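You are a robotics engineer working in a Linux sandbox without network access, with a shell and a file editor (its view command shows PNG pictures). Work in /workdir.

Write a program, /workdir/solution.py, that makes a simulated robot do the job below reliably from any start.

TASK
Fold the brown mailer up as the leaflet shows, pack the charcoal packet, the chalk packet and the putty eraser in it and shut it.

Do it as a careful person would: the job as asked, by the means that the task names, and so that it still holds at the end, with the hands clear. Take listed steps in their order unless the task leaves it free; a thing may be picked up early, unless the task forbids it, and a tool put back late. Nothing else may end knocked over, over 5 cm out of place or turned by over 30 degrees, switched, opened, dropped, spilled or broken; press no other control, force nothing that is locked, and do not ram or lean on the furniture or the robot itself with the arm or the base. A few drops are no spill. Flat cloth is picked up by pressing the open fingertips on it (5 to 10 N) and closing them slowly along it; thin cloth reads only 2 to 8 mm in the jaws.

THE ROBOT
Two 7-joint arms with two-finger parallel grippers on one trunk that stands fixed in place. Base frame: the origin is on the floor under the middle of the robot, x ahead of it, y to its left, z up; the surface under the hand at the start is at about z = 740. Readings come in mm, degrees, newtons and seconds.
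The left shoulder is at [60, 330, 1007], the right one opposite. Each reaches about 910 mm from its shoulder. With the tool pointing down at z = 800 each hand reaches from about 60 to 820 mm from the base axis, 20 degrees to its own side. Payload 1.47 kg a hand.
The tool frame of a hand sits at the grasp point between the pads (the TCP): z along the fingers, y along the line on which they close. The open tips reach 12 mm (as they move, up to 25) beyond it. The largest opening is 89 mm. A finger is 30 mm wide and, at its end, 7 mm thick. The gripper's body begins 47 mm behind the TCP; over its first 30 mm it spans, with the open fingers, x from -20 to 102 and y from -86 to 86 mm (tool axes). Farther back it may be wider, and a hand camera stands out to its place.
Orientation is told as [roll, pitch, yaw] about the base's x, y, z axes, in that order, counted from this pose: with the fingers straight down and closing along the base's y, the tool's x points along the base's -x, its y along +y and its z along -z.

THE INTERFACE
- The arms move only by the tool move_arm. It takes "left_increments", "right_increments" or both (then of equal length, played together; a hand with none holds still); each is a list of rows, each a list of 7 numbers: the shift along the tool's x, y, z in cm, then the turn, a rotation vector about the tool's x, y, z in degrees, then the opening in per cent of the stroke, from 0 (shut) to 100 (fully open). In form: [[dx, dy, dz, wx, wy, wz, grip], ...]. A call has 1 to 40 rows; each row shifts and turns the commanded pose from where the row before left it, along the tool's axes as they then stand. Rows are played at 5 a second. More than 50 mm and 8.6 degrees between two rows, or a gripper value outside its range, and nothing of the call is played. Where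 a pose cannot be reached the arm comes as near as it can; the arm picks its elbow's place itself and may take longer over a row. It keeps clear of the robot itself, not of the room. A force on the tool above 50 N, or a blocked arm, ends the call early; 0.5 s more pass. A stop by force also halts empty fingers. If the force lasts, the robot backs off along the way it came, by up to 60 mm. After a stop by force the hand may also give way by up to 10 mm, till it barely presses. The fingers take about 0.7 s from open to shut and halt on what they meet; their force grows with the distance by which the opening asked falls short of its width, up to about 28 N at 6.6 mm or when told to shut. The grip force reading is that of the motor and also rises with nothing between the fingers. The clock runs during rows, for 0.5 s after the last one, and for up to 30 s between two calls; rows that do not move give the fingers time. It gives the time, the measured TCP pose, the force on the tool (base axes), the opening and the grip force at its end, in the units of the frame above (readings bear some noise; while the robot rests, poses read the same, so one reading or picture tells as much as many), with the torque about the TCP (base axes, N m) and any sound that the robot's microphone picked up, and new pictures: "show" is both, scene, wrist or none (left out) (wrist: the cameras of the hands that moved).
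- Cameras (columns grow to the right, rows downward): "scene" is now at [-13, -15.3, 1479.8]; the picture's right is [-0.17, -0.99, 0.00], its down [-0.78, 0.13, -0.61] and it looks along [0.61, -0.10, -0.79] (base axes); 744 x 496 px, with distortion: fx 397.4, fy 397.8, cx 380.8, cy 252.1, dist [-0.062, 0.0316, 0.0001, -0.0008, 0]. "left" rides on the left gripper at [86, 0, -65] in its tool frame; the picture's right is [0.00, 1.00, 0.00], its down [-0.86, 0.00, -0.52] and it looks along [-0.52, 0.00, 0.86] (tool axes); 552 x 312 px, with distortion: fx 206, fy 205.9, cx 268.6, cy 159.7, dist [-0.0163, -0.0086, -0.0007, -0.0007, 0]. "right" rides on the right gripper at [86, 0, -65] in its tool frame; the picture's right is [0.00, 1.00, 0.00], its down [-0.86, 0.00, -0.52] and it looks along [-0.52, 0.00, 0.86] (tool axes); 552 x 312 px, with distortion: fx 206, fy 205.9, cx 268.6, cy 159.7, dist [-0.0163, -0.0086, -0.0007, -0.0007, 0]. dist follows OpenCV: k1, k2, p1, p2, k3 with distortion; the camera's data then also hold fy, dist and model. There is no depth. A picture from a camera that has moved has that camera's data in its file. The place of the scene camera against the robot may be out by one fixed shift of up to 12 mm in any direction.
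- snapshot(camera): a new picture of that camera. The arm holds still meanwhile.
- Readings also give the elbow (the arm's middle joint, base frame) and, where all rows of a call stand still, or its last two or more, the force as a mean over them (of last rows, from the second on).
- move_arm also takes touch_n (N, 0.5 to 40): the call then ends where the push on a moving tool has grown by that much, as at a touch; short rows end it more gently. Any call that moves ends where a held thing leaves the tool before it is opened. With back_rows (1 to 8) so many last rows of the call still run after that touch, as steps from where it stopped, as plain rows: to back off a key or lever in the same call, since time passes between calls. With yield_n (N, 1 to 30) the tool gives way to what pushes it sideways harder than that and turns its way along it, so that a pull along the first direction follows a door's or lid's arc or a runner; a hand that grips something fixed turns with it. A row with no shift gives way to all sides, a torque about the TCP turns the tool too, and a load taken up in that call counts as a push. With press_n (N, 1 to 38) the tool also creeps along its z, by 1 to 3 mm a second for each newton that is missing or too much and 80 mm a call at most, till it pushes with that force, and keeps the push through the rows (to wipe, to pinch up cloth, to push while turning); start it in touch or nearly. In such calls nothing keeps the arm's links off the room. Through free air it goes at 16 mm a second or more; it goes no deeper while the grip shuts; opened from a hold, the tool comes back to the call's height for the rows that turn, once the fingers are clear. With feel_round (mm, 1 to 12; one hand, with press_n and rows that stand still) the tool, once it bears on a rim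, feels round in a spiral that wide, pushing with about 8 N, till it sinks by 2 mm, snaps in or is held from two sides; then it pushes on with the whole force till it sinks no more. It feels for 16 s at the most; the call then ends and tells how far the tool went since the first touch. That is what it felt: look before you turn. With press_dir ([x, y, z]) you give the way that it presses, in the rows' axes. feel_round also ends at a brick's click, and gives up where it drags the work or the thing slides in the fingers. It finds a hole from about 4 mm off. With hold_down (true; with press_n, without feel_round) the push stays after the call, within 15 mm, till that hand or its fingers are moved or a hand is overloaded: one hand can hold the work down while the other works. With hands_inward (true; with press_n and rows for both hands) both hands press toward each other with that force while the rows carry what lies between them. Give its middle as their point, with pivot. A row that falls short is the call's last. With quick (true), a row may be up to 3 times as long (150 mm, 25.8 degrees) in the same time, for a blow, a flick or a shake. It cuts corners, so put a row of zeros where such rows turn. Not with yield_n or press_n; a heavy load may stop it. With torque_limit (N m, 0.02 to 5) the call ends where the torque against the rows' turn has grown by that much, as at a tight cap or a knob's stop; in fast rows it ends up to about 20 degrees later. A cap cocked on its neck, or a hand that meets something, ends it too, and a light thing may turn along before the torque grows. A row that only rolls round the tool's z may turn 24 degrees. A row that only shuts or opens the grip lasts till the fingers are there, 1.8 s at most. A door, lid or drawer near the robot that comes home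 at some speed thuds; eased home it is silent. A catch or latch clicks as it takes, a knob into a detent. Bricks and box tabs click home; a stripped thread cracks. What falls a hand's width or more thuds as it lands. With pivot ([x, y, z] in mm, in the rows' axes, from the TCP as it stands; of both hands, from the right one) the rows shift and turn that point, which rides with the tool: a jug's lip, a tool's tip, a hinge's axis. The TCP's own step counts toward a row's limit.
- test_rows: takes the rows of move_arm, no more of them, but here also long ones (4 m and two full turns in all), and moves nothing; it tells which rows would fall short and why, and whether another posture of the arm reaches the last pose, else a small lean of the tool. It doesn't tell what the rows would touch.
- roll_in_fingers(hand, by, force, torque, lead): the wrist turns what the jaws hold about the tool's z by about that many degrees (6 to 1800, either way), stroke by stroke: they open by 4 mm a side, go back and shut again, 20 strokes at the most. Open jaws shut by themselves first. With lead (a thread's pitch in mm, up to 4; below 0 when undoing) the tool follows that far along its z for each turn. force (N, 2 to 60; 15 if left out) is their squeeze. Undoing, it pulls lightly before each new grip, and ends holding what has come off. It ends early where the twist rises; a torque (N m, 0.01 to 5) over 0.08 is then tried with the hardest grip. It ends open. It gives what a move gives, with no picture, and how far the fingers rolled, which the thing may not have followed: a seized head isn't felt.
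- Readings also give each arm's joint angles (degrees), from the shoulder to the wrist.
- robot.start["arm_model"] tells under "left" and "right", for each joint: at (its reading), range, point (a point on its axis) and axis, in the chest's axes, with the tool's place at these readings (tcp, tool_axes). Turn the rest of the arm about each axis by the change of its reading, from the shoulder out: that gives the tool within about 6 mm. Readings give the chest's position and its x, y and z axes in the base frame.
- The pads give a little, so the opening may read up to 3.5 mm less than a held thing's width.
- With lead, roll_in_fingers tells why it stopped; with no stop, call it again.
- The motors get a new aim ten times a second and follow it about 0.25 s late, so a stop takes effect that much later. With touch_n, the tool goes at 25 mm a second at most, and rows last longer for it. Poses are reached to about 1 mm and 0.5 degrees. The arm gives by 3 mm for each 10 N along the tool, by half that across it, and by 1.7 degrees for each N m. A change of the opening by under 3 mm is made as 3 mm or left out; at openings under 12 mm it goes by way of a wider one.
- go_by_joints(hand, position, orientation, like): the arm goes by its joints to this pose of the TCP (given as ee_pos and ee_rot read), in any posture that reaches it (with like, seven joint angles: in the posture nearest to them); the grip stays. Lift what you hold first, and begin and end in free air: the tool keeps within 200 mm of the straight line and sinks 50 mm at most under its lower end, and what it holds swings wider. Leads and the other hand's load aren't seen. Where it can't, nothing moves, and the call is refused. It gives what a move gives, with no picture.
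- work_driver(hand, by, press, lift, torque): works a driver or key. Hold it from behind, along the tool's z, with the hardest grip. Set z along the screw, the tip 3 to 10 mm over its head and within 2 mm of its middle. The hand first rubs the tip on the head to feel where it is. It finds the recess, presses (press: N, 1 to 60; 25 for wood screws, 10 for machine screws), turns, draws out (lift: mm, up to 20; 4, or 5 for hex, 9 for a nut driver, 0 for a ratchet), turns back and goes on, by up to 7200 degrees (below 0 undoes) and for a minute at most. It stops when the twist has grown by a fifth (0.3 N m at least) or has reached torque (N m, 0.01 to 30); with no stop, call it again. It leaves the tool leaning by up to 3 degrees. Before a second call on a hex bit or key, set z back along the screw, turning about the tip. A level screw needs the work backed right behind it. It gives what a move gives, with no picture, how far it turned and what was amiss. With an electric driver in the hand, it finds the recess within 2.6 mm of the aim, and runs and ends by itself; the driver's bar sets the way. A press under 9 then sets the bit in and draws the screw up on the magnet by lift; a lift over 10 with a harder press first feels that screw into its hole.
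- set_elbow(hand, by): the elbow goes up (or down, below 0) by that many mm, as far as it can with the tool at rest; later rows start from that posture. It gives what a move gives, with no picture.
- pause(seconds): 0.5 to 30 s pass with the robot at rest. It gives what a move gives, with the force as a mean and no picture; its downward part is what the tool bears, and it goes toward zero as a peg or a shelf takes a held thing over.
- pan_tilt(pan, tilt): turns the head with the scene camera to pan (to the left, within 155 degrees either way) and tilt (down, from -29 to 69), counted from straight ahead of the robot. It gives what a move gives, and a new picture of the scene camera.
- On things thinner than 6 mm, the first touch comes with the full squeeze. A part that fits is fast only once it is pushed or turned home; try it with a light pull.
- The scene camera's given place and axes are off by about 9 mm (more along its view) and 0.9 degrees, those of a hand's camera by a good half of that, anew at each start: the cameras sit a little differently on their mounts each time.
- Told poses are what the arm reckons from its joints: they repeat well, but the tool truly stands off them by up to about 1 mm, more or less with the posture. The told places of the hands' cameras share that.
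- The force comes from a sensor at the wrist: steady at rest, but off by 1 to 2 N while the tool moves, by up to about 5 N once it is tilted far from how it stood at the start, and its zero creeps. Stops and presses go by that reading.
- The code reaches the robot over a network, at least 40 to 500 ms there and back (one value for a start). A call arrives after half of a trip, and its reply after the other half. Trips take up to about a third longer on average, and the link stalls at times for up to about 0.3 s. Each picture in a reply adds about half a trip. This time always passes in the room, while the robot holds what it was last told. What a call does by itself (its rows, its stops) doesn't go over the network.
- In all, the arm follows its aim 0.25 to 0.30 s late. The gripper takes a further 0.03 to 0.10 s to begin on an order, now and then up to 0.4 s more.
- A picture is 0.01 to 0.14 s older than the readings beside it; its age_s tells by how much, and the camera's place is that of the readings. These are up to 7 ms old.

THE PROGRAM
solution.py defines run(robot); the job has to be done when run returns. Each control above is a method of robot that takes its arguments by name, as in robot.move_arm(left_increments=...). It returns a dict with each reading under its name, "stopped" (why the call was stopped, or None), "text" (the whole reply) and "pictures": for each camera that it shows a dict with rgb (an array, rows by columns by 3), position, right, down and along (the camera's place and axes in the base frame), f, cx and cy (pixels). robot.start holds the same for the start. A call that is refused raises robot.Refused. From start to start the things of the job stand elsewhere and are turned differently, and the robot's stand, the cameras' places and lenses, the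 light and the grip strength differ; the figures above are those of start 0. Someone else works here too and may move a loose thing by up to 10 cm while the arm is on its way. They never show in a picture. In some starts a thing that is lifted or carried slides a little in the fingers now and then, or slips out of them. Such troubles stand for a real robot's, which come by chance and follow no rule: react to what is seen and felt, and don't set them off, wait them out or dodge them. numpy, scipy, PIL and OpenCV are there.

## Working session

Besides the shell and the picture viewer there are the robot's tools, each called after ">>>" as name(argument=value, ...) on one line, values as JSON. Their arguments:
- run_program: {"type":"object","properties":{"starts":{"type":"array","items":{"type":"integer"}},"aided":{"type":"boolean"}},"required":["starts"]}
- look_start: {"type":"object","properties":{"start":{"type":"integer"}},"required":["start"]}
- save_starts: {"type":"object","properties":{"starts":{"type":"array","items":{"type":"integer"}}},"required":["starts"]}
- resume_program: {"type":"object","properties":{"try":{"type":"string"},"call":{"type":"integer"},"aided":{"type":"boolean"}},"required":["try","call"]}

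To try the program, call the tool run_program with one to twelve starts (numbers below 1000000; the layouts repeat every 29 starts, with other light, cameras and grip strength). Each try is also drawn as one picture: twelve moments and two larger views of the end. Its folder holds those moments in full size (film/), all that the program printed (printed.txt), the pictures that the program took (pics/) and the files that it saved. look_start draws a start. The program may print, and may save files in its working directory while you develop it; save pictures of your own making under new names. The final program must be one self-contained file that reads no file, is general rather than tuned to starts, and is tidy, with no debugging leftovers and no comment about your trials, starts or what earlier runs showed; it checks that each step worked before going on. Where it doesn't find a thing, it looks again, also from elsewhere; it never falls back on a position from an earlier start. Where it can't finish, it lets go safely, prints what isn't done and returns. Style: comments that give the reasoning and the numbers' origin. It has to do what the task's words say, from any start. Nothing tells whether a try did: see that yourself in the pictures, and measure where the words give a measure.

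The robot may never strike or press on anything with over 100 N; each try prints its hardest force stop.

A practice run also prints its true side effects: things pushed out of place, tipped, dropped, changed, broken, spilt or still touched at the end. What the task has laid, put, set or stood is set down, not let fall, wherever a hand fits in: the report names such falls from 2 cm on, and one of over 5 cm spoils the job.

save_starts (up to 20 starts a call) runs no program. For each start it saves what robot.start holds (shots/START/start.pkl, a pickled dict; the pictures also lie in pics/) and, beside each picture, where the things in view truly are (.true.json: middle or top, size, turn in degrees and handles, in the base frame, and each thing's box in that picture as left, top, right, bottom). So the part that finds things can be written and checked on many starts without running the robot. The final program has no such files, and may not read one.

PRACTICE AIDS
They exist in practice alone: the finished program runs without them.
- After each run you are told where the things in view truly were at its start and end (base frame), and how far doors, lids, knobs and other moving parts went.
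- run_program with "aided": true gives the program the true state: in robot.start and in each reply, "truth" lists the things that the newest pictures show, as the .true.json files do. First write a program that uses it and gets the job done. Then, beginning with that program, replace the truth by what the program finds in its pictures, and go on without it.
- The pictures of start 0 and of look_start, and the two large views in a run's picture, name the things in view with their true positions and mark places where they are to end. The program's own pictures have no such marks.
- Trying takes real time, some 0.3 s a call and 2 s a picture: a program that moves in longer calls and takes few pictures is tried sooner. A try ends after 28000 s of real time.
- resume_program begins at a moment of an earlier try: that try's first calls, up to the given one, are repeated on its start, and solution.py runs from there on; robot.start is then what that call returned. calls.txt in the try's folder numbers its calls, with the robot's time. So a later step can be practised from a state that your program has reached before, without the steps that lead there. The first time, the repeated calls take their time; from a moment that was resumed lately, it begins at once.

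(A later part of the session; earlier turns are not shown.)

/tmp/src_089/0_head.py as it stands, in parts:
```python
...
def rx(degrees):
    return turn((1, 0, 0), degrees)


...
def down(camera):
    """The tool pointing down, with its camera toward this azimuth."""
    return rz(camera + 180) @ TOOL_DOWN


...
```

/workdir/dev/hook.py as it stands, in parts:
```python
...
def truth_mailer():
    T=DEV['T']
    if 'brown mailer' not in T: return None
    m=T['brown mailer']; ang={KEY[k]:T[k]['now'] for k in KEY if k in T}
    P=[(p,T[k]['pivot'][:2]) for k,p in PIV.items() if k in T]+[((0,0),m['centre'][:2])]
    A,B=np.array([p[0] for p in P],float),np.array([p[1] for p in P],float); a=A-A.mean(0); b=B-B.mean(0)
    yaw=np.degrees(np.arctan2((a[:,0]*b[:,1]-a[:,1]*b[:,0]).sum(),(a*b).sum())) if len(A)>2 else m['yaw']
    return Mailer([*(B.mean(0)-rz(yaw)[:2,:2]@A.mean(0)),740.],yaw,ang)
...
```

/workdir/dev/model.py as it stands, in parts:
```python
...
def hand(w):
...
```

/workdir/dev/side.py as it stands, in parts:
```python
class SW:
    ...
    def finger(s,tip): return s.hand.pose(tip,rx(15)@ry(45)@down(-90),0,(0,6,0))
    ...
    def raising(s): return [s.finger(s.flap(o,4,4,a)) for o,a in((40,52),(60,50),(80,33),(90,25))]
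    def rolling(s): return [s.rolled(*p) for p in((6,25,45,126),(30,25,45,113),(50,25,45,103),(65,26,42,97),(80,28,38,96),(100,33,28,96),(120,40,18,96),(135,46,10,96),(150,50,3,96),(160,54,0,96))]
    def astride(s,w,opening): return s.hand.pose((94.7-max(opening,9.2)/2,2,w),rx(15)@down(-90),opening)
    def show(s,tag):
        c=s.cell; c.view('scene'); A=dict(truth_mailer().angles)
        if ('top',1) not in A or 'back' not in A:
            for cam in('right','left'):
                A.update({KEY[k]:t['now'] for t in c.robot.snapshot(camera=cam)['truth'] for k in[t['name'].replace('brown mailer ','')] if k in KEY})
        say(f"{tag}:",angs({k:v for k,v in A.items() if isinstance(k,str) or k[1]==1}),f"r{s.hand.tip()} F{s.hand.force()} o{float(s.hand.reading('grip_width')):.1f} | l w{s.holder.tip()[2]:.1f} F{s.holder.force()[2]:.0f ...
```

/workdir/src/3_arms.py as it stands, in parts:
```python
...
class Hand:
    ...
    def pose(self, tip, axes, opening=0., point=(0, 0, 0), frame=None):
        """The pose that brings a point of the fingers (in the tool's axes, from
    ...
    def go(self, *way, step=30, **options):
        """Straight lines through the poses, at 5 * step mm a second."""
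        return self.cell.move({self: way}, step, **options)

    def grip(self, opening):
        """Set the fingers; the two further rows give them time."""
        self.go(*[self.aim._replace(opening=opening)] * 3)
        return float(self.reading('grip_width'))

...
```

```bash
cd /workdir && cat dev/hook.py dev/load.py; ls runs | tail -30
```

```text
# ======================================================= DEV ONLY (not in the final file)
import pickle,time,traceback
np.set_printoptions(precision=1,suppress=True,linewidth=220)
say=print
def print(*a):
    with open('log.txt','a') as f: say(*a,file=f)
    if DEV.get('loud') or 'TROUBLE' in str(a) or 'again' in str(a) or 'Trouble' in str(a): say(*a)
PIV={'back wall':(0,51.5),'front wall':(0,-51.5),'left outer wall':(-93.2,0),'right outer wall':(93.2,0)}
KEY={'back wall':'back','front wall':'front','lid':'lid','tuck flap':'tuck'}
for _n,_s in(('right',1),('left',-1)):
    for _a,_b in(('outer wall','outer'),('wall top','top'),('inner wall','inner'),('back ear','back ear'),('front ear','front ear'),('lid wing','wing')): KEY[f'{_n} {_a}']=(_b,_s)
def short(k): return k[0].upper() if isinstance(k,str) else 'RL'[k[1]<0]+''.join(w[0] for w in k[0].split())
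DEV=dict(n=0,T={},quiet=False,t0=time.time())
def truth_mailer():
    T=DEV['T']
    if 'brown mailer' not in T: return None
    m=T['brown mailer']; ang={KEY[k]:T[k]['now'] for k in KEY if k in T}
    P=[(p,T[k]['pivot'][:2]) for k,p in PIV.items() if k in T]+[((0,0),m['centre'][:2])]
    A,B=np.array([p[0] for p in P],float),np.array([p[1] for p in P],float); a=A-A.mean(0); b=B-B.mean(0)
    yaw=np.degrees(np.arctan2((a[:,0]*b[:,1]-a[:,1]*b[:,0]).sum(),(a*b).sum())) if len(A)>2 else m['yaw']
    return Mailer([*(B.mean(0)-rz(yaw)[:2,:2]@A.mean(0)),740.],yaw,ang)
def angs(A): return ' '.join(f'{short(k)}{v:.0f}' for k,v in A.items() if abs(v)>=1.5)
def log(cell,tag,*hands):
    t=truth_mailer()
    print(f"[{DEV['n']}] {tag}",*[f'{h.name[0]}{h.tip()}F{h.force()}' for h in hands],(angs(t.angles)+f" d{cell.mailer.from_base(t.origin)[:2]} {wrap(t.yaw-cell.mailer.yaw):.1f}") if t and cell.mailer else '')
class Spy:
    def __init__(s,r): s.r=r; s.start=r.start; s.Refused=r.Refused
    def __getattr__(s,k):
        def f(**a):
            DEV['n']+=1
            try: rep=getattr(s.r,k)(**a)
            except s.r.Refused as e: print('   refused',k,str(e)[:150]); raise
            if 'truth' in rep and rep.get('pictures') and 'scene' in rep['pictures']: DEV['T']={t['name'].replace('brown mailer ',''):t for t in rep['truth']}
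            if k=='move_arm':
                for n in('left','right'):
                    if n+'_increments' in a:
                        q=np.array(rep[n+'_joint angles']); room=np.minimum(q-LIM[0],LIM[1]-q)
                        if room.min()<6 or abs(q[1])<8: print(f"   ~{DEV['n']} NEAR {n[0]} {q.round()}",' < '.join(f.name for f in traceback.extract_stack()[-5:-8:-1]))
            for l in rep['text'].split('\n'):
                if not l.startswith(('time:','left_','right_','chest','head pan','left joints allow','right joints allow','stops so far','taken')) and 'as was asked' not in l and not (k=='test_rows' and OKTEXT in l): print(f"   >{DEV['n']}",k[:4],l[:230])
            return rep
        return f
LIM=np.array([[-175,-116,-175,-3,-175,-95,-175],[175,118,175,181,175,178,175]])
OKTEXT='every row is in reach'
_look=look
def look(cell,*a,**k):
    try: fit=_look(cell,*a,**k)
    except Trouble: log(cell,'LOOK FAILED'); raise
    t=truth_mailer(); bad=' '.join(f'{short(n)}~{cell.mailer.angles[n]:.0f}' for n in fit.sigma if n not in('x','y','yaw') and t and abs(cell.mailer.angles[n]-t.angles.get(n,0))>3)
    if not DEV['quiet']: log(cell,f'look n{fit.count} s{fit.spread:.2f} {bad} |')
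    return fit
def save(cell,tag):
    pickle.dump(dict(n=DEV['n'],errors=cell.errors,mailer=(cell.mailer.origin,cell.mailer.yaw,cell.mailer.angles),room=cell.room and {k:(vars(v) if k=='chart' else v) for k,v in vars(cell.room).items()},aims={s:tuple(h.aim) for s,h in cell.hands.items()}),open(f'state_{tag}.pkl','wb'))
    print(f"== {tag} done at call {DEV['n']} t={cell.reply['time']:.0f}s real={time.time()-DEV['t0']:.0f}s")
def load(robot,path):
    if 'arm_model' not in robot.start: robot.start['arm_model']=pickle.load(open('/workdir/shots/27/start.pkl','rb'))['arm_model']
    cell=Cell(Spy(robot)); d=pickle.load(open(f'/workdir/runs/{path}.pkl','rb')); DEV['n']=d['n']
    cell.errors=d['errors']; cell.mailer=Mailer(*d['mailer']); cell.room=Room.__new__(Room); vars(cell.room).update(d['room']); c=Chart.__new__(Chart); vars(c).update(d['room']['chart']); cell.room.chart=c
    for s,h in cell.hands.items(): h.aim=Pose(*d['aims'][s])
    return cell
def traced(name,*sides):
    f=globals()[name]
    def g(cell,*a,**k):
        r=f(cell,*a,**k); cell.view('scene'); DEV['n']+=0; log(cell,name,*cell.hands.values()); return r
    globals()[name]=g
def steps(cell,*names):
    table=dict(zip(ALL,STEPS))
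    for n in names:
        what,step=table[n]
        def wrapped(cell):
            try: step(cell)
            except Trouble as e:
                cell.view('scene'); log(cell,f'TROUBLE {e} @ '+' < '.join(f'{f.name}:{f.lineno}' for f in traceback.extract_tb(e.__traceback__)[:0:-1]),*cell.hands.values()); raise
        if not accomplish(cell,what,wrapped): say('GAVE UP',n); return
        save(cell,n)
    say('ALL DONE')
_wait=Cell.wait
def wait(cell,s):
    _wait(cell,s)
    if not DEV['quiet']: cell.view('scene'); log(cell,'held',*cell.hands.values())
Cell.wait=wait
def good_err(good,b):
    t=DEV['T'].get(good.name)
    if b is None: return 'None'
    yaw=np.degrees(np.arctan2(b.axes[1,0],b.axes[0,0]))-(90 if good.size[0]<good.size[1] else 0)
    if not t: return f'{b.centre} {yaw:.0f}'
    return f"err{b.centre-t['centre']} {wrap(yaw-t['yaw'],180):.1f} pitch{np.degrees(np.arcsin(b.axes[2,0])):.1f}/{t['tilt']}"
_fit_good=fit_good
def fit_good(cell,view,good,guess,free):
    b=_fit_good(cell,view,good,guess,free)
    if not DEV['quiet']:
        if DEV.get('aided'): cell.view('scene')
        print(f"[{DEV['n']}] fit {good.name[:5]} {free} {good_err(good,b)}", b and cell.mailer.from_base(b.centre))
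    return b
_gauge=gauge
def gauge(cell,name,angles,creases=None):
    views=[]; _v=cell.view; cell.view=lambda c:(views.append(_v(c)),views[-1])[1]
    try: a=_gauge(cell,name,angles,creases)
    finally: del cell.view
    ev=[v.card*cell.room.is_bare(v.ground(TABLE))-v.table for v in views]
    S=np.array([[(v.silhouette(Mailer(cell.mailer.origin,cell.mailer.yaw,{**cell.mailer.angles,name:x}))*e).sum() for v,e in zip(views,ev)] for x in angles]); S-=S[0]
    log(cell,f'gauge {short(name)}={a} '+' '.join(f'{x}:'+'/'.join(f'{y:.0f}' for y in r) for x,r in list(zip(angles,S))[1:4])+' |'); return a
_grip=Hand.grip
def grip(self,o):
    w=_grip(self,o)
    if w>o+1 or self.reading('grip_force')>2: print(f"[{DEV['n']}] grip {self.name[0]} {o:.0f} -> {w:.1f} {float(self.reading('grip_force')):.0f}N")
    return w
Hand.grip=grip
ALL=('survey','front','back','room','ears','right','left','chalk','eraser','charcoal','tuck','lwing','rwing','lid')
_swing=Hand.swing
def swing(self,pose,path=(),*o):
    a=np.radians(self.reading('joint angles')); _swing(self,pose,path,*o); b=np.radians(self.reading('joint angles'))
    if not self.cell.room: return
    m=self.cell.mailer; P=edge_points(m,slice(None),EDGE_PLACE); best=1e9
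    for t in np.linspace(0,1,30):
        p,R,J,_=self.chain.forward(a+t*(b-a)); pts=np.array([(0,45,12),(0,-45,12),(0,0,24),(100,0,-70),(0,80,-55),(0,-80,-55),(-55,0,-90)])@R.T+p
        if p[2]<min(self.chain.forward(a)[0][2],self.chain.forward(b)[0][2])-55: return
        best=min(best,np.linalg.norm(pts[:,None]-P,axis=2).min(),np.linalg.norm(J[3:,None]-P,axis=2).min()-50)
    if best<70: print(f"[{DEV['n']}] swing {self.name[0]} clearance {best:.0f} dq{np.degrees(b-a)}")
Hand.swing=swing
_look2=look
def look(cell,*a,**k):
    m=cell.mailer.copy(); fit=_look2(cell,*a,**k); d=m.from_base(cell.mailer.origin)[:2]; y=wrap(cell.mailer.yaw-m.yaw)
    if np.hypot(*d)>5 or abs(y)>2.5: print(f'      MOVED {d} {y:.1f}')
    return fit
def dropper(cell,good,u):
    "pick the good up and let it fall in passing at this u"
    hand=cell.hands[RIGHT]; look(cell); o=pick_up(cell,good,find_good(cell,good,True),9)
    try:
        hand.go(holding_at(good,o,28),holding_at(good,aloft(cell,good,230,37)),step=25,holding=True)
        hand.go(holding_at(good,aloft(cell,good,230)),holding_at(good,aloft(cell,good,u)),step=25,holding=True)
        hand.grip(good.size[1]+8)
    except Trouble as e: print('real slip',e)
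    hand.sync(); hand.go(rise(hand)); leave_box(hand); goods(cell,f'dropped {good.name} at {u}')
def goods(cell,tag):
    cell.view('scene'); cell.view('right'); m=truth_mailer() or cell.mailer
    say(f"[{DEV['n']}]",tag,*[f"{g.name[:5]}{m.from_base(t['centre'])} y{wrap(t['yaw']-m.yaw,180):.0f} t{t['tilt']}" for g in GOODS for t in [DEV['T'].get(g.name)] if t],'box',cell.mailer.from_base(m.origin)[:2])
_drag=nudge
def nudge(cell,good,block,goal):
    say('drag from',cell.mailer.from_base(block.centre),'to',goal); _drag(cell,good,block,goal); h=cell.hands[RIGHT]; goods(cell,f'dragged tip{h.tip()} F{h.force()}')
_postures=Hand.postures
def postures(self,path,*o):
    r=_postures(self,path,*o)
    if not r or r[0][0]>8: print(f"[{DEV['n']}] STRAIN {self.name[0]} {r[0][0] if r else -1:.0f}",' < '.join(f.name for f in traceback.extract_stack()[-3:-7:-1]))
    return r
Hand.postures=postures
def loadx(robot,run,n,**angles):
    "resume a final-build try: calibration from its pictures, mailer from the truth"
    if 'arm_model' not in robot.start: robot.start['arm_model']=pickle.load(open('/workdir/shots/27/start.pkl','rb'))['arm_model']
    cell=Cell(Spy(robot)); d=pickle.load(open(f'/workdir/runs/{run}/state_x.pkl','rb')); DEV['n']=n
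    cell.errors=d['errors']; cell.room=Room.__new__(Room); vars(cell.room).update(d['room']); c=Chart.__new__(Chart); vars(c).update(d['room']['chart']); cell.room.chart=c
    cell.view('scene'); cell.mailer=truth_mailer(); cell.mailer.origin[2]=d['mailer'][0][2]
    return cell
def show(cell,tag):
    cell.view('scene'); t=truth_mailer(); m=DEV['T']['brown mailer']
    log(cell,f"{tag} z{m['centre'][2]:.1f} t{m.get('tilt')} w{[round(float(h.reading('grip_width')),1) for h in cell.hands.values()]}",*cell.hands.values())
import glob,pickle,json,numpy as np
np.set_printoptions(precision=1,suppress=True,linewidth=200)
for f in sorted(glob.glob('/workdir/src/*.py')): exec(compile(open(f).read(),f,'exec'))
def shot(s):
    T={}
    for c in ['scene','left','right']:
        for t in json.load(open(f'/workdir/shots/{s}/pics/000_{c}.true.json'))['things']: T[t['name']]=t
    return pickle.load(open(f'/workdir/shots/{s}/start.pkl','rb')),T
def pic(path):
    d=json.load(open(path.replace('.png','.json'))); d={k:(np.array(v) if isinstance(v,list) else v) for k,v in d.items()}; d['rgb']=cv2.imread(path)[...,::-1]; return d
import os
def state(run,tag):
    d=pickle.load(open(f'/workdir/runs/{run}/state_{tag}.pkl','rb')); return d['errors'],Mailer(*d['mailer'])
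def pics(run): return sorted((f for f in os.listdir(f'/workdir/runs/{run}/pics') if f.endswith('.png')),key=lambda f:int(f.split('_')[0]))
def vw(run,f,errors): return View(pic(f'/workdir/runs/{run}/pics/{f}'),errors[f.split('_')[1][:-4]])
def overlay(view,m,size=(552,368),zoom=True):
    im=np.ascontiguousarray(view.picture['rgb'][...,::-1]); k=3; im=cv2.resize(im,None,fx=k,fy=k,interpolation=cv2.INTER_CUBIC)
    for f in m.faces()[::2]: cv2.polylines(im,[np.round((view.project(f)+.5)*k).astype(np.int32)],True,(0,255,255),1,cv2.LINE_AA)
    if zoom and im.shape[1]>2000:
        c=view.project([m.to_base((0,0,70))])[0]*k; im=cv2.getRectSubPix(im,(900,600),(float(c[0]),float(c[1])))
    return cv2.resize(im,size,interpolation=cv2.INTER_AREA)
def fake(run,tag):
    d=pickle.load(open(f'/workdir/runs/{run}/state_{tag}.pkl','rb'))
    class C: pass
    cell=C(); cell.errors=d['errors']; cell.mailer=Mailer(*d['mailer']); cell.room=Room.__new__(Room); vars(cell.room).update(d['room']); c=Chart.__new__(Chart); vars(c).update(d['room']['chart']); cell.room.chart=c
    return cell
def rebuild(run):
    "state pkl (errors, room) of a try made with the final build"
    P=pics(run); P=[p for p in P if int(p.split('_')[0])>3]
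    class H:
        def __init__(s,n): s.name=n
        def swing(s,*a): pass
        def pose(s,*a,**k): pass
    class C:
        hands={1:H('right'),-1:H('left')}; errors={c:np.zeros(6) for c in('scene','right','left')}
        def call(s,*a,**k):
            assert 'scene' in P.pop(0)
        def view(s,c):
            f=P.pop(0); assert c in f,(c,f); return vw(run,f,s.errors)
    cell=C(); scenes=[find_blank(cell),*calibrate(cell)]; room=Room(scenes,cell.mailer)
    pickle.dump(dict(n=0,errors=cell.errors,mailer=(cell.mailer.origin,cell.mailer.yaw,{}),room={k:(vars(v) if k=='chart' else v) for k,v in vars(room).items()},aims=None),open(f'/workdir/runs/{run}/state_x.pkl','wb'))
    return cell
087_start7
088_start21
089_start108
089_start133
089_start145
089_start170
089_start207
089_start241
089_start277
089_start316
089_start350
089_start392
089_start65
089_start86
090_start86
091_start86
092_start392
093_start392
094_start392
095_start86
096_start86
097_start86
098_start86
099_start316
099_start392
099_start601
099_start616
099_start654
099_start86
100_start654
```

```bash
cd /workdir && for r in 099_start316 099_start392 099_start601 099_start616 099_start654 099_start86; do echo "== $r"; awk '/== ears done/{p=1} p{print} /== right done/{exit}' runs/$r/log.txt | grep -v -e NEAR -e swing | cut -c1-170 | head -24; done
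```

```text
== 099_start316
== ears done at call 187 t=369s real=612s
[194] look n362 s0.28  | B66 F70 Lbe79 Lfe82 d[ 0.7 -0.5] 0.1
      MOVED [ 5.4 -3.4] -0.0
[197] grip l 0 -> 3.1 25N
[203] look n313 s0.35  | B77 F83 Lbe86 Lfe86 d[-0.4 -0.6] 0.5
[210] look n392 s0.28 F~85 | B83 F88 Lbe89 Lfe89 d[0.  0.2] -0.2
[216] look n254 s0.28  | B83 F88 Lbe89 Lfe89 d[ 0.7 -0.7] 0.2
[220] held r[66.6 21.6 32.9]F[ 1.5 -1.8 -1.4] l[90.2  2.7  8.8]F[ 0.7 -0.1 10.6] B83 F88 Rbe141 Lbe90 Lfe89 d[0.  0.3] 0.7
[225] gauge Rbe=82 40:-130/-29/0 0:-224/-595/0 | B83 F88 Rbe83 Lbe89 Lfe89 d[-0.1 -0. ] 0.0
[231] look n280 s0.23  | B83 F88 Lbe89 Lfe89 d[-0.2  0.4] 0.1
[235] held r[ 72.7 -25.4  48.4]F[ 1.   0.7 -0.5] l[90.6  4.1  8.7]F[ 0.4 -0.  11.1] B83 F88 Rbe83 Rfe148 Lbe89 Lfe89 d[-0.  -0.6] -0.6
[240] gauge Rfe=82 40:0/0/0 0:0/0/0 | B83 F88 Rbe83 Rfe87 Lbe89 Lfe89 d[-0.6 -0.3] 0.3
[249] look n288 s0.31  | B83 F88 Ro18 Rt8 Ri8 Lbe90 Lfe89 d[ 0.4 -0.2] 0.1
[258] grip l 0 -> 3.1 26N
   >264 move heard: click
== right done at call 271 t=525s real=962s
== 099_start392
== ears done at call 185 t=343s real=587s
[192] look n401 s0.26  | B69 F71 Lbe80 Lfe81 d[1.2 0.4] -0.1
      MOVED [ 4.8 -2.2] -0.1
[195] grip l 0 -> 3.5 21N
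[201] look n310 s0.35  | B78 F82 Lbe86 Lfe86 d[0.6 0.4] -0.1
[208] look n305 s0.27  | B84 F89 Lbe88 Lfe88 d[0.2 0.5] 0.1
[214] look n255 s0.31  | B85 F89 Lbe89 Lfe89 d[0.  0.4] -0.1
[218] held r[67.4 20.3 30.5]F[ 0.4 -0.5  0.3] l[91.1  4.2  9.1]F[0.3 0.1 8.4] B86 F90 Rbe138 Lbe90 Lfe90 d[-0.8  1.5] 0.8
[223] gauge Rbe=82 40:-173/1/0 0:-365/-483/0 | B86 F90 Rbe81 Lbe90 Lfe89 d[-0.3  0.9] -0.0
[229] look n290 s0.27  | B86 F90 Lbe90 Lfe89 d[-0.1  1. ] -0.0
[233] held r[ 72.7 -24.   46.7]F[ 0.3  0.4 -0.3] l[90.4  4.8  9.1]F[-0.3  0.8  7.2] B86 F90 Rbe81 Rfe149 Lbe89 Lfe89 d[0.1 0.1] -0.4
[238] gauge Rfe=82 40:0/0/0 0:0/-2/0 | B86 F90 Rbe81 Rfe88 Lbe90 Lfe90 d[-0.3  0.4] -0.0
[247] look n351 s0.26  | B86 F90 Ro18 Rt8 Ri7 Lbe90 Lfe90 d[-0.2  0.8] -0.1
   >254 move heard: click
== right done at call 261 t=473s real=902s
== 099_start601
== ears done at call 186 t=390s real=645s
[193] look n389 s0.30  | B69 F71 Lbe79 Lfe81 d[ 0.4 -0.7] 0.1
      MOVED [ 7.3 -4. ] -0.2
[196] grip l 0 -> 3.1 25N
[202] look n328 s0.25  | B79 F82 Lbe88 Lfe88 d[-0.5 -0.5] 0.3
[209] look n342 s0.27  | B84 F88 Lbe89 Lfe89 d[-0.1 -0.5] 0.2
[215] look n270 s0.24  | B85 F88 Lbe90 Lfe89 d[ 0. -1.] -0.1
[219] held r[68.4 22.3 30.8]F[ 0.5 -0.7  0.1] l[91.   4.2  9.1]F[0.5 0.9 3.8] B85 F88 Rbe141 Lbe90 Lfe90 d[-0.8  0.5] 0.9
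[224] gauge Rbe=82 40:-134/1/0 0:-266/-553/0 | B85 F88 Rbe83 Lbe90 Lfe90 d[-0.7  0.3] -0.1
[230] look n290 s0.26  | B85 F89 Lbe90 Lfe90 d[-0.3  0.2] -0.0
[234] held r[ 73.7 -23.8  47.5]F[ 0.8  0.5 -0.5] l[90.2  5.2  9.3]F[-0.   0.6  4.9] B85 F88 Rbe83 Rfe145 Lbe90 Lfe90 d[ 0.1 -0.3] -0.3
[239] gauge Rfe=82 40:0/0/0 0:0/-7/0 | B85 F88 Rbe83 Rfe85 Lbe90 Lfe90 d[-0.8 -1.3] 0.3
[248] look n341 s0.29 Ri~4 | B85 F89 Ro18 Rt8 Ri8 Lbe90 Lfe90 d[ 0.7 -0.6] 0.2
   >255 move heard: click
== right done at call 262 t=540s real=990s
== 099_start616
== ears done at call 180 t=353s real=578s
[187] look n348 s0.46  | B66 F69 Lbe81 Lfe82 d[ 1.3 -0.3] 0.6
[190] grip l 0 -> 3.2 25N
[196] look n290 s0.26  | B78 F83 Lbe88 Lfe88 d[-0.5 -0.3] 0.6
[202] look n293 s0.34  | B82 F86 Lbe90 Lfe90 d[-0.4 -0.4] 0.6
[210] look n286 s0.38  | B82 F87 Lbe90 Lfe90 d[-0.3 -0.3] 0.4
[219] look n276 s0.35  | B82 F87 Lbe90 Lfe90 d[-0.2  0. ] 0.2
[228] look n280 s0.41  | B82 F87 Lbe90 Lfe90 d[-0.7 -0.3] 0.4
[229] TROUBLE the ears do not draw the long walls upright @ pinch_ears:1148 < fold_right_end:1262 r[255.1 -35.3 318.8]F[-0.8  1.   0.4] l[91.   3.7 10.1]F[0.3 1.3 1.6] B8
Trouble with the right end: the ears do not draw the long walls upright.
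[240] look n395 s0.37  | B78 F80 Lbe81 Lfe82 d[ 0.2 -0.6] 0.7
[243] grip l 0 -> 3.2 26N
[249] look n302 s0.30  | B85 F88 Lbe90 Lfe89 d[-0.5  0. ] 0.3
[255] look n245 s0.32  | B85 F88 Lbe90 Lfe90 d[-0.2 -0.6] 0.4
[259] held r[68.9 21.9 31.2]F[-0.5  0.2 -0.2] l[90.8  5.2 16.3]F[1.4 0.5 4.6] B85 F89 Rbe137 Lbe90 Lfe90 d[-0.6  1.3] 1.4
[264] gauge Rbe=82 40:-136/1/0 0:-318/-528/0 | B86 F89 Rbe81 Lbe90 Lfe90 d[-0.1  1.6] 0.3
[270] look n272 s0.28 F~84 | B86 F89 Lbe90 Lfe90 d[-0.7  0.9] 0.5
[274] held r[ 73.  -25.4  49. ]F[0.4 1.3 0. ] l[91.1  5.7 15.7]F[ 1.4 -1.3  4.3] B86 F90 Rbe81 Rfe144 Lbe90 Lfe91 d[-1.2 -1.5] -1.0
[279] gauge Rfe=82 40:0/0/0 0:0/-100/0 | B86 F90 Rbe81 Rfe85 Lbe90 Lfe90 d[-0.4  0.3] 0.5
[288] look n312 s0.43 F~87 Ri~3 | B86 F90 Ro18 Rt8 Ri8 Lbe90 Lfe90 d[ 0.1 -1.2] 0.4
   >295 move heard: click
== right done at call 302 t=532s real=991s
== 099_start654
== ears done at call 185 t=387s real=626s
[192] look n403 s0.30  | B70 F70 Lbe81 Lfe82 d[0.  0.2] 0.1
      MOVED [ 6.  -2.6] -0.1
[195] grip l 0 -> 3.2 25N
[201] look n319 s0.35  | B80 F83 Lbe87 Lfe86 d[-0.2 -0.2] 0.4
[210] look n323 s0.34  | B84 F88 Lbe88 Lfe88 d[-0.3  0. ] 0.2
[216] look n265 s0.29  | B85 F88 Lbe89 Lfe88 d[-0.5 -0.5] 0.0
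[220] held r[68.7 22.1 30.9]F[ 0.8 -0.4  0.2] l[91.7  4.8  9. ]F[ 1.  -0.2 10.4] B85 F88 Rbe138 Lbe89 Lfe89 d[-1.5  0.8] 0.9
[225] gauge Rbe=82 40:-192/0/0 0:-376/-503/0 | B85 F88 Rbe82 Lbe89 Lfe89 d[-0.7  0.8] 0.0
[231] look n294 s0.27  | B85 F89 Lbe89 Lfe89 d[-1.   0.5] 0.1
[235] held r[ 71.4 -23.8  48.3]F[ 0.6  0.8 -0.2] l[91.2  5.1  9. ]F[-0.   0.3  8.9] B85 F89 Rbe82 Rfe145 Lbe89 Lfe89 d[-1.1 -1. ] -0.4
[240] gauge Rfe=82 40:0/0/0 0:0/-32/0 | B85 F89 Rbe82 Rfe86 Lbe89 Lfe89 d[-0.6 -0. ] 0.3
[249] look n337 s0.32  | B80 F90 Ro18 Rt8 Ri7 Lbe89 Lfe89 d[0.2 0.1] 0.3
[258] grip l 0 -> 3.2 25N
[266] grip l 0 -> 3.2 25N
[274] grip l 0 -> 3.2 25N
[276] TROUBLE the right side wall does not lock @ fold_side_wall:1216 < fold_right_end:1264 r[76.4  4.6 58.3]F[ 0.9 -0.1  0.3] l[90.6  6.   9.9]F[ 0.8 -0.3  1.9] B80 Ro86
Trouble with the right end: the right side wall does not lock.
[294] LOOK FAILED B79 F80 Ri70 Lbe81 Lfe82 d[-0.3 -1.6] -0.2
[295] TROUBLE the mailer is not where or as it should be @ look:746 < look:1825 < look:1901 < pinch_ears:1128 < fold_right_end:1262 r[259.7 -40.9 319.6]F[-0.3  0.4  0.2] 
Trouble with the right end: the mailer is not where or as it should be.
[310] LOOK FAILED B79 F80 Ri70 Lbe81 Lfe82 d[-0.3 -1.6] -0.2
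[311] TROUBLE the mailer is not where or as it should be @ look:746 < look:1825 < look:1901 < pinch_ears:1128 < fold_right_end:1262 r[259.7 -39.8 319.6]F[-0.4  0.2 -0.2] 
Trouble with the right end: the mailer is not where or as it should be.
== 099_start86
== ears done at call 193 t=376s real=648s
[200] look n312 s0.43  | B67 F70 Lbe79 Lfe82 d[ 0.3 -0. ] 0.0
[203] grip l 0 -> 3.1 18N
[209] look n257 s0.35  | B77 F82 Lbe87 Lfe87 d[-0.5 -0. ] 0.1
      MOVED [5. 1.] 0.6
[218] look n335 s0.32  | B85 F90 Lbe88 Lfe88 d[-0.6  1. ] 0.0
[224] look n256 s0.30  | B85 F90 Lbe89 Lfe88 d[0.1 0.2] -0.0
[228] held r[68.  20.9 31.1]F[ 1.1 -0.2  0.7] l[91.9  3.7  8.3]F[0.1 0.4 8.9] B85 F90 Rbe138 Lbe90 Lfe89 d[-1.7  1.7] 1.1
[233] gauge Rbe=82 40:-198/1/0 0:-395/-503/0 | B85 F90 Rbe81 Lbe89 Lfe89 d[-0.6  1. ] -0.1
[239] look n242 s0.32  | B85 F90 Lbe89 Lfe89 d[-1.3  1. ] 0.1
[243] held r[ 71.8 -22.2  46.8]F[0.9 1.1 0.2] l[91.8  4.2  8.3]F[ 0.  -0.3  8.9] B85 F90 Rbe81 Rfe145 Lbe89 Lfe89 d[-1.  -0.1] -0.6
[248] gauge Rfe=82 40:0/0/0 0:0/0/0 | B85 F90 Rbe81 Rfe85 Lbe89 Lfe89 d[-0.9  0.4] -0.1
[257] look n260 s0.31  | B85 F90 Ro17 Rt8 Ri8 Lbe90 Lfe89 d[0.7 0.5] 0.1
   >260 move stopped in row 10 (right hand): the held thing left the tool; the commanded pose is now the measured one
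[267] grip l 0 -> 3.1 17N
   >273 move heard: click
== right done at call 280 t=536s real=1005s
```

```bash
cd /workdir && sed -i 's/angs({k:v for k,v in A.items() if isinstance(k,str) or k\[1\]==1})/" ".join(f"{short(k)}{v:.1f}" for k,v in A.items() if abs(v)>1.5 and (isinstance(k,str) or k[1]==1 and "ear" not in k[0]))/' dev/side.py && cat dev/side.py - <<'E' | ./b.sh
def run(robot):
    s=SW(robot,'099_start654',249); h=s.holder; c=s.cell
    s.show('start')
    s.hand.go(s.finger((222,0,14)),step=10); s.show('finger down')
    def at(u,w,opening,lean=14): return h.pose((u,1.5,w+12),rx(lean)@down(-90),opening,(0,0,-12))
    h.grip(36); s.show('open'); c.mailer=truth_mailer()
    h.go(at(96,20,36,24),step=10)
    h.go(at(90,20,12,24),at(90,20,0,24),at(90,20,0,24),step=3); h.grip(0); s.show('pinched')
    for w in (16,12): h.go(at(90,w,0,24),step=3); s.show(f'w{w}')
    for l in (20,16,12,8): h.go(at(90,12,0,l),step=1); s.show(f'lean{l}')
    for w in (10,8): h.go(at(90,w,0,8),step=3); s.show(f'w{w}')
E
```

```text
(no output)
```

>>> resume_program(try="099_start654", call=249, aided=true)

```text
start 654: the program ran to its end; ended at 525 s after 26 calls; force stops 0; side effects: mailer left front ear is still touched; mailer left back ear is still touched; mailer right inner is still touched; picture: runs/101_start654/film.png
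truly, at the start (base frame, mm): brown mailer middle [440.0, 212.0, 741.0], turned -86.0 degrees; charcoal packet middle [608.0, -323.0, 757.0], turned -135.0 degrees; brown mailer inside top [444.0, 212.0, 743.0], turned -86.0 degrees; chalk packet middle [551.0, -258.0, 757.0], turned -139.0 degrees; putty eraser middle [496.0, -197.0, 757.0], turned -142.0 degrees; brown mailer right outer wall middle [449.0, 82.0, 741.0], turned to -0.0 degrees (shut 90.0, open 0.0); brown mailer right wall top middle [452.0, 42.0, 741.0], turned to 0.0 degrees (shut 90.0, open 0.0); brown mailer right front ear middle [362.0, 93.0, 741.0], turned to -0.0 degrees (shut 90.0, open 0.0); brown mailer right back ear middle [535.0, 105.0, 741.0], turned to 0.0 degrees (shut 90.0, open 0.0); brown mailer front wall middle [353.0, 205.0, 741.0], turned to -0.0 degrees (shut 90.0, open 0.0); brown mailer back wall middle [528.0, 218.0, 741.0], turned to -0.0 degrees (shut 90.0, open 0.0); brown mailer right inner wall middle [455.0, 3.0, 741.0], turned to 0.0 degrees (shut 90.0, open 0.0); brown mailer right lid wing middle [621.0, 115.0, 741.0], turned to 0.0 degrees (shut 90.0, open 0.0); brown mailer lid middle [614.0, 224.0, 741.0], turned to -0.0 degrees (shut 90.0, open 0.0); brown mailer left outer wall middle [431.0, 341.0, 741.0], turned to -0.0 degrees (shut 90.0, open 0.0); brown mailer left front ear middle [346.0, 318.0, 741.0], turned to -0.0 degrees (shut 90.0, open 0.0)
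truly, at the end (base frame, mm): brown mailer middle [440.0, 121.0, 742.0], turned -91.0 degrees; charcoal packet middle [608.0, -323.0, 757.0], turned -135.0 degrees; brown mailer inside top [444.0, 121.0, 743.0], turned -91.0 degrees; chalk packet middle [551.0, -258.0, 757.0], turned -139.0 degrees; putty eraser middle [496.0, -197.0, 757.0], turned -142.0 degrees; brown mailer left front ear middle [407.0, 210.0, 779.0], turned to 91.1 degrees (shut 90.0, open 0.0); brown mailer right inner wall middle [438.0, -84.0, 771.0], turned to 4.2 degrees (shut 90.0, open 0.0); brown mailer left outer wall middle [441.0, 251.0, 742.0], turned to 0.6 degrees (shut 90.0, open 0.0); brown mailer right wall top middle [438.0, -47.0, 758.0], turned to 4.7 degrees (shut 90.0, open 0.0); brown mailer left wall top middle [441.0, 291.0, 742.0], turned to -0.0 degrees (shut 90.0, open 0.0); brown mailer back wall middle [494.0, 120.0, 778.0], turned to 85.6 degrees (shut 90.0, open 0.0); brown mailer left lid wing middle [501.0, 229.0, 863.0], turned to 0.1 degrees (shut 90.0, open 0.0); brown mailer front wall middle [383.0, 121.0, 777.0], turned to 81.9 degrees (shut 90.0, open 0.0); brown mailer right outer wall middle [439.0, -9.0, 749.0], turned to 12.0 degrees (shut 90.0, open 0.0); brown mailer left inner wall middle [442.0, 329.0, 743.0], turned to 0.0 degrees (shut 90.0, open 0.0); brown mailer lid middle [500.0, 120.0, 864.0], turned to 0.6 degrees (shut 90.0, open 0.0)
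truly, parts that move: brown mailer right outer wall turns from 90 (shut) to 0 (open) degrees: -0 at the start, -0 to 16.9 on the way, 12 at the end; brown mailer right wall top turns from 90 (shut) to 0 (open) degrees: 0 at the start, 0 to 8.2 on the way, 4.7 at the end; brown mailer right front ear turns from 90 (shut) to 0 (open) degrees: -0 at the start, -0 to -0 on the way, -0 at the end; brown mailer right back ear turns from 90 (shut) to 0 (open) degrees: 0 at the start, 0 to 0 on the way, 0 at the end; brown mailer front wall turns from 90 (shut) to 0 (open) degrees: -0 at the start, -0 to 88.4 on the way, 81.9 at the end; brown mailer back wall turns from 90 (shut) to 0 (open) degrees: -0 at the start, -0 to 85.6 on the way, 85.6 at the end; brown mailer right inner wall turns from 90 (shut) to 0 (open) degrees: 0 at the start, 0 to 7.5 on the way, 4.2 at the end; brown mailer right lid wing turns from 90 (shut) to 0 (open) degrees: 0 at the start, 0 to 0 on the way, 0 at the end
start: B79.6 F88.4 Ro16.9 Rt8.2 Ri7.5 r[229.8   2.3  44.8] F[ 0.7  0.3 -0.3] o0.0 | l w8.9 F1
finger down: B79.6 F88.4 Ro10.7 Rt4.9 Ri4.6 r[226.9   0.6  10.2] F[-0.   0.5  0.3] o0.0 | l w9.3 F1
open: B78.5 F88.0 Ro10.8 Rt4.9 Ri4.6 r[226.9   0.5  10.4] F[0.2 0.4 0.1] o0.0 | l w9.9 F1
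[258] grip l 0 -> 3.2 26N
pinched: B77.8 F78.6 Ro12.1 Rt4.4 Ri4.0 r[226.9   3.8  10.4] F[0.2 0.4 0.1] o0.0 | l w21.4 F2
w16: B77.9 F78.8 Ro12.2 Rt4.4 Ri4.0 r[226.9   3.7  10.5] F[0.2 0.4 0.1] o0.0 | l w21.1 F10
w12: B78.6 F80.0 Ro12.2 Rt4.4 Ri4.0 r[226.9   3.5  10.5] F[0.1 0.3 0.1] o0.0 | l w20.3 F18
lean20: B79.8 F80.3 Ro12.1 Rt4.6 Ri4.1 r[227.    3.6  10.5] F[-0.   0.4 -0.1] o0.0 | l w19.4 F16
lean16: B80.9 F79.9 Ro12.0 Rt4.6 Ri4.2 r[226.9   3.6  10.5] F[0.4 0.3 0.1] o0.0 | l w18.5 F14
lean12: B82.0 F79.6 Ro12.0 Rt4.7 Ri4.2 r[227.    3.7  10.5] F[0.1 0.6 0.1] o0.0 | l w17.8 F12
lean8: B82.9 F79.0 Ro12.0 Rt4.7 Ri4.2 r[226.9   3.6  10.5] F[0.4 0.  0. ] o0.0 | l w17.2 F10
w10: B83.0 F79.1 Ro12.0 Rt4.7 Ri4.2 r[227.    3.7  10.5] F[ 0.1  0.3 -0.1] o0.0 | l w17.1 F15
w8: B85.5 F81.8 Ro12.0 Rt4.7 Ri4.2 r[227.    3.6  10.5] F[0.3 0.2 0. ] o0.0 | l w15.0 F15
```

```bash
cd /workdir && cat dev/side.py - <<'E' | ./b.sh
def run(robot):
    s=SW(robot,'099_start654',249); h=s.holder; c=s.cell; k=s.hand
    k.go(*s.raising(),step=10); k.go(*s.rolling()[:6],step=4); s.show('100')
    h.grip(8); s.show('freed 8')
    k.go(*s.rolling()[6:8],step=4); s.show('135')
    k.go(*s.rolling()[8:],step=4); s.show('160')
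    k.go(*(s.astride(23,o) for o in (20,12,0,0)),step=2); s.show('squeezed')
    for n in (12,10,10):
        k.go(s.astride(-12,0),step=2,touch_n=n); s.show(f'press {n} {c.clicks}')
    k.go(*[k.aim._replace(opening=9.5)]*4); s.show(f'eased {c.clicks}')
    k.go(s.astride(-12,9.5),step=2,touch_n=20); s.show(f'press {c.clicks}')
    k.go(s.astride(23,9.5),s.astride(23,24),step=3); s.show(f'off {c.clicks}')
E
```

```text
(no output)
```

>>> resume_program(try="099_start654", call=249, aided=true)

```text
start 654: the program ran to its end; ended at 536 s after 26 calls; force stops 0; side effects: mailer left front ear is still touched; mailer left back ear is still touched; mailer right side is still touched; mailer right inner is still touched; picture: runs/102_start654/film.png
truly, at the start (base frame, mm): brown mailer middle [440.0, 212.0, 741.0], turned -86.0 degrees; charcoal packet middle [608.0, -323.0, 757.0], turned -135.0 degrees; brown mailer inside top [444.0, 212.0, 743.0], turned -86.0 degrees; chalk packet middle [551.0, -258.0, 757.0], turned -139.0 degrees; putty eraser middle [496.0, -197.0, 757.0], turned -142.0 degrees; brown mailer right outer wall middle [449.0, 82.0, 741.0], turned to -0.0 degrees (shut 90.0, open 0.0); brown mailer right wall top middle [452.0, 42.0, 741.0], turned to 0.0 degrees (shut 90.0, open 0.0); brown mailer right front ear middle [362.0, 93.0, 741.0], turned to -0.0 degrees (shut 90.0, open 0.0); brown mailer right back ear middle [535.0, 105.0, 741.0], turned to 0.0 degrees (shut 90.0, open 0.0); brown mailer front wall middle [353.0, 205.0, 741.0], turned to -0.0 degrees (shut 90.0, open 0.0); brown mailer back wall middle [528.0, 218.0, 741.0], turned to -0.0 degrees (shut 90.0, open 0.0); brown mailer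 right inner wall middle [455.0, 3.0, 741.0], turned to 0.0 degrees (shut 90.0, open 0.0); brown mailer right lid wing middle [621.0, 115.0, 741.0], turned to 0.0 degrees (shut 90.0, open 0.0); brown mailer lid middle [614.0, 224.0, 741.0], turned to -0.0 degrees (shut 90.0, open 0.0); brown mailer left outer wall middle [431.0, 341.0, 741.0], turned to -0.0 degrees (shut 90.0, open 0.0); brown mailer left front ear middle [346.0, 318.0, 741.0], turned to -0.0 degrees (shut 90.0, open 0.0)
truly, at the end (base frame, mm): brown mailer middle [440.0, 120.0, 743.0], turned -90.0 degrees; charcoal packet middle [608.0, -323.0, 757.0], turned -135.0 degrees; brown mailer inside top [444.0, 120.0, 744.0], turned -90.0 degrees; chalk packet middle [551.0, -258.0, 757.0], turned -139.0 degrees; putty eraser middle [496.0, -197.0, 757.0], turned -142.0 degrees; brown mailer right inner wall middle [440.0, 41.0, 786.0], turned to 106.1 degrees (shut 90.0, open 0.0); brown mailer right outer wall middle [440.0, 27.0, 781.0], turned to 89.4 degrees (shut 90.0, open 0.0); brown mailer right front ear middle [410.0, 30.0, 780.0], turned to 89.4 degrees (shut 90.0, open 0.0); brown mailer left front ear middle [410.0, 212.0, 778.0], turned to 86.1 degrees (shut 90.0, open 0.0); brown mailer right wall top middle [440.0, 30.0, 819.0], turned to 59.7 degrees (shut 90.0, open 0.0); brown mailer left back ear middle [476.0, 212.0, 780.0], turned to 86.3 degrees (shut 90.0, open 0.0); brown mailer left outer wall middle [440.0, 250.0, 742.0], turned to 0.8 degrees (shut 90.0, open 0.0); brown mailer left wall top middle [440.0, 290.0, 742.0], turned to -0.0 degrees (shut 90.0, open 0.0); brown mailer front wall middle [387.0, 120.0, 779.0], turned to 87.1 degrees (shut 90.0, open 0.0);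 brown mailer back wall middle [498.0, 120.0, 779.0], turned to 79.7 degrees (shut 90.0, open 0.0); brown mailer right lid wing middle [513.0, 12.0, 864.0], turned to 0.1 degrees (shut 90.0, open 0.0)
truly, parts that move: brown mailer right outer wall turns from 90 (shut) to 0 (open) degrees: -0 at the start, -0 to 90.3 on the way, 89.4 at the end; brown mailer right wall top turns from 90 (shut) to 0 (open) degrees: 0 at the start, 0 to 68.2 on the way, 59.7 at the end; brown mailer right front ear turns from 90 (shut) to 0 (open) degrees: -0 at the start, -0 to 89.9 on the way, 89.4 at the end; brown mailer right back ear turns from 90 (shut) to 0 (open) degrees: 0 at the start, 0 to 89.9 on the way, 89.9 at the end; brown mailer front wall turns from 90 (shut) to 0 (open) degrees: -0 at the start, -0 to 88.5 on the way, 87.1 at the end; brown mailer back wall turns from 90 (shut) to 0 (open) degrees: -0 at the start, -0 to 80 on the way, 79.7 at the end; brown mailer right inner wall turns from 90 (shut) to 0 (open) degrees: 0 at the start, 0 to 115.1 on the way, 106.1 at the end; brown mailer right lid wing turns from 90 (shut) to 0 (open) degrees: 0 at the start, 0 to 0.1 on the way, 0.1 at the end
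100: F88.4 Ro90.3 Rt67.4 Ri39.3 B79.5 r[74.2  4.7 59.9] F[0.3 0.2 2.6] o48.8 | l w9.3 F1
freed 8: B79.6 F88.2 Ro90.3 Rt67.2 Ri39.4 r[74.3  4.7 59.8] F[0.2 0.6 2.4] o48.8 | l w9.3 F3
135: B79.9 F88.2 Ro90.1 Rt68.2 Ri69.6 r[73.8  2.8 39.9] F[-1.1  0.2  1.5] o43.5 | l w9.3 F3
160: B80.0 F88.2 Ro89.9 Rt68.0 Ri93.2 r[80.6  1.7 24.1] F[-1.3  0.1  1.1] o28.8 | l w9.3 F3
squeezed: B80.0 F88.5 Ro90.1 Rt67.2 Ri112.8 r[88.9  1.3 23.2] F[-1.   0.1  2.9] o9.2 | l w9.2 F3
press 12 0: B80.0 F88.5 Ro90.1 Rt67.2 Ri112.8 r[89.9  1.5 23. ] F[ 1.  -1.5  4.1] o9.2 | l w9.3 F1
press 10 0: B80.0 F88.4 Ro90.1 Rt67.1 Ri112.9 r[89.6  1.9 22.9] F[ 0.1 -0.1  0.3] o9.2 | l w9.4 F1
press 10 0: B80.0 F88.4 Ro90.1 Rt67.0 Ri112.9 r[89.1  2.2 23. ] F[ 0.1 -0.2  0.3] o9.2 | l w9.5 F1
eased 0: B79.8 F87.5 Ro90.1 Rt63.5 Ri115.1 r[90.7  2.4 22.8] F[1.6 0.8 0. ] o10.5 | l w9.5 F2
press 0: B79.7 F87.4 Ro90.2 Rt64.9 Ri114.1 r[88.6  1.4 16.1] F[1.7 0.3 3.4] o10.5 | l w9.5 F2
off 0: B79.7 F87.1 Ro89.4 Rt59.7 Ri106.1 r[83.8  2.9 21.9] F[0.1 0.1 0.3] o24.0 | l w9.6 F2
```

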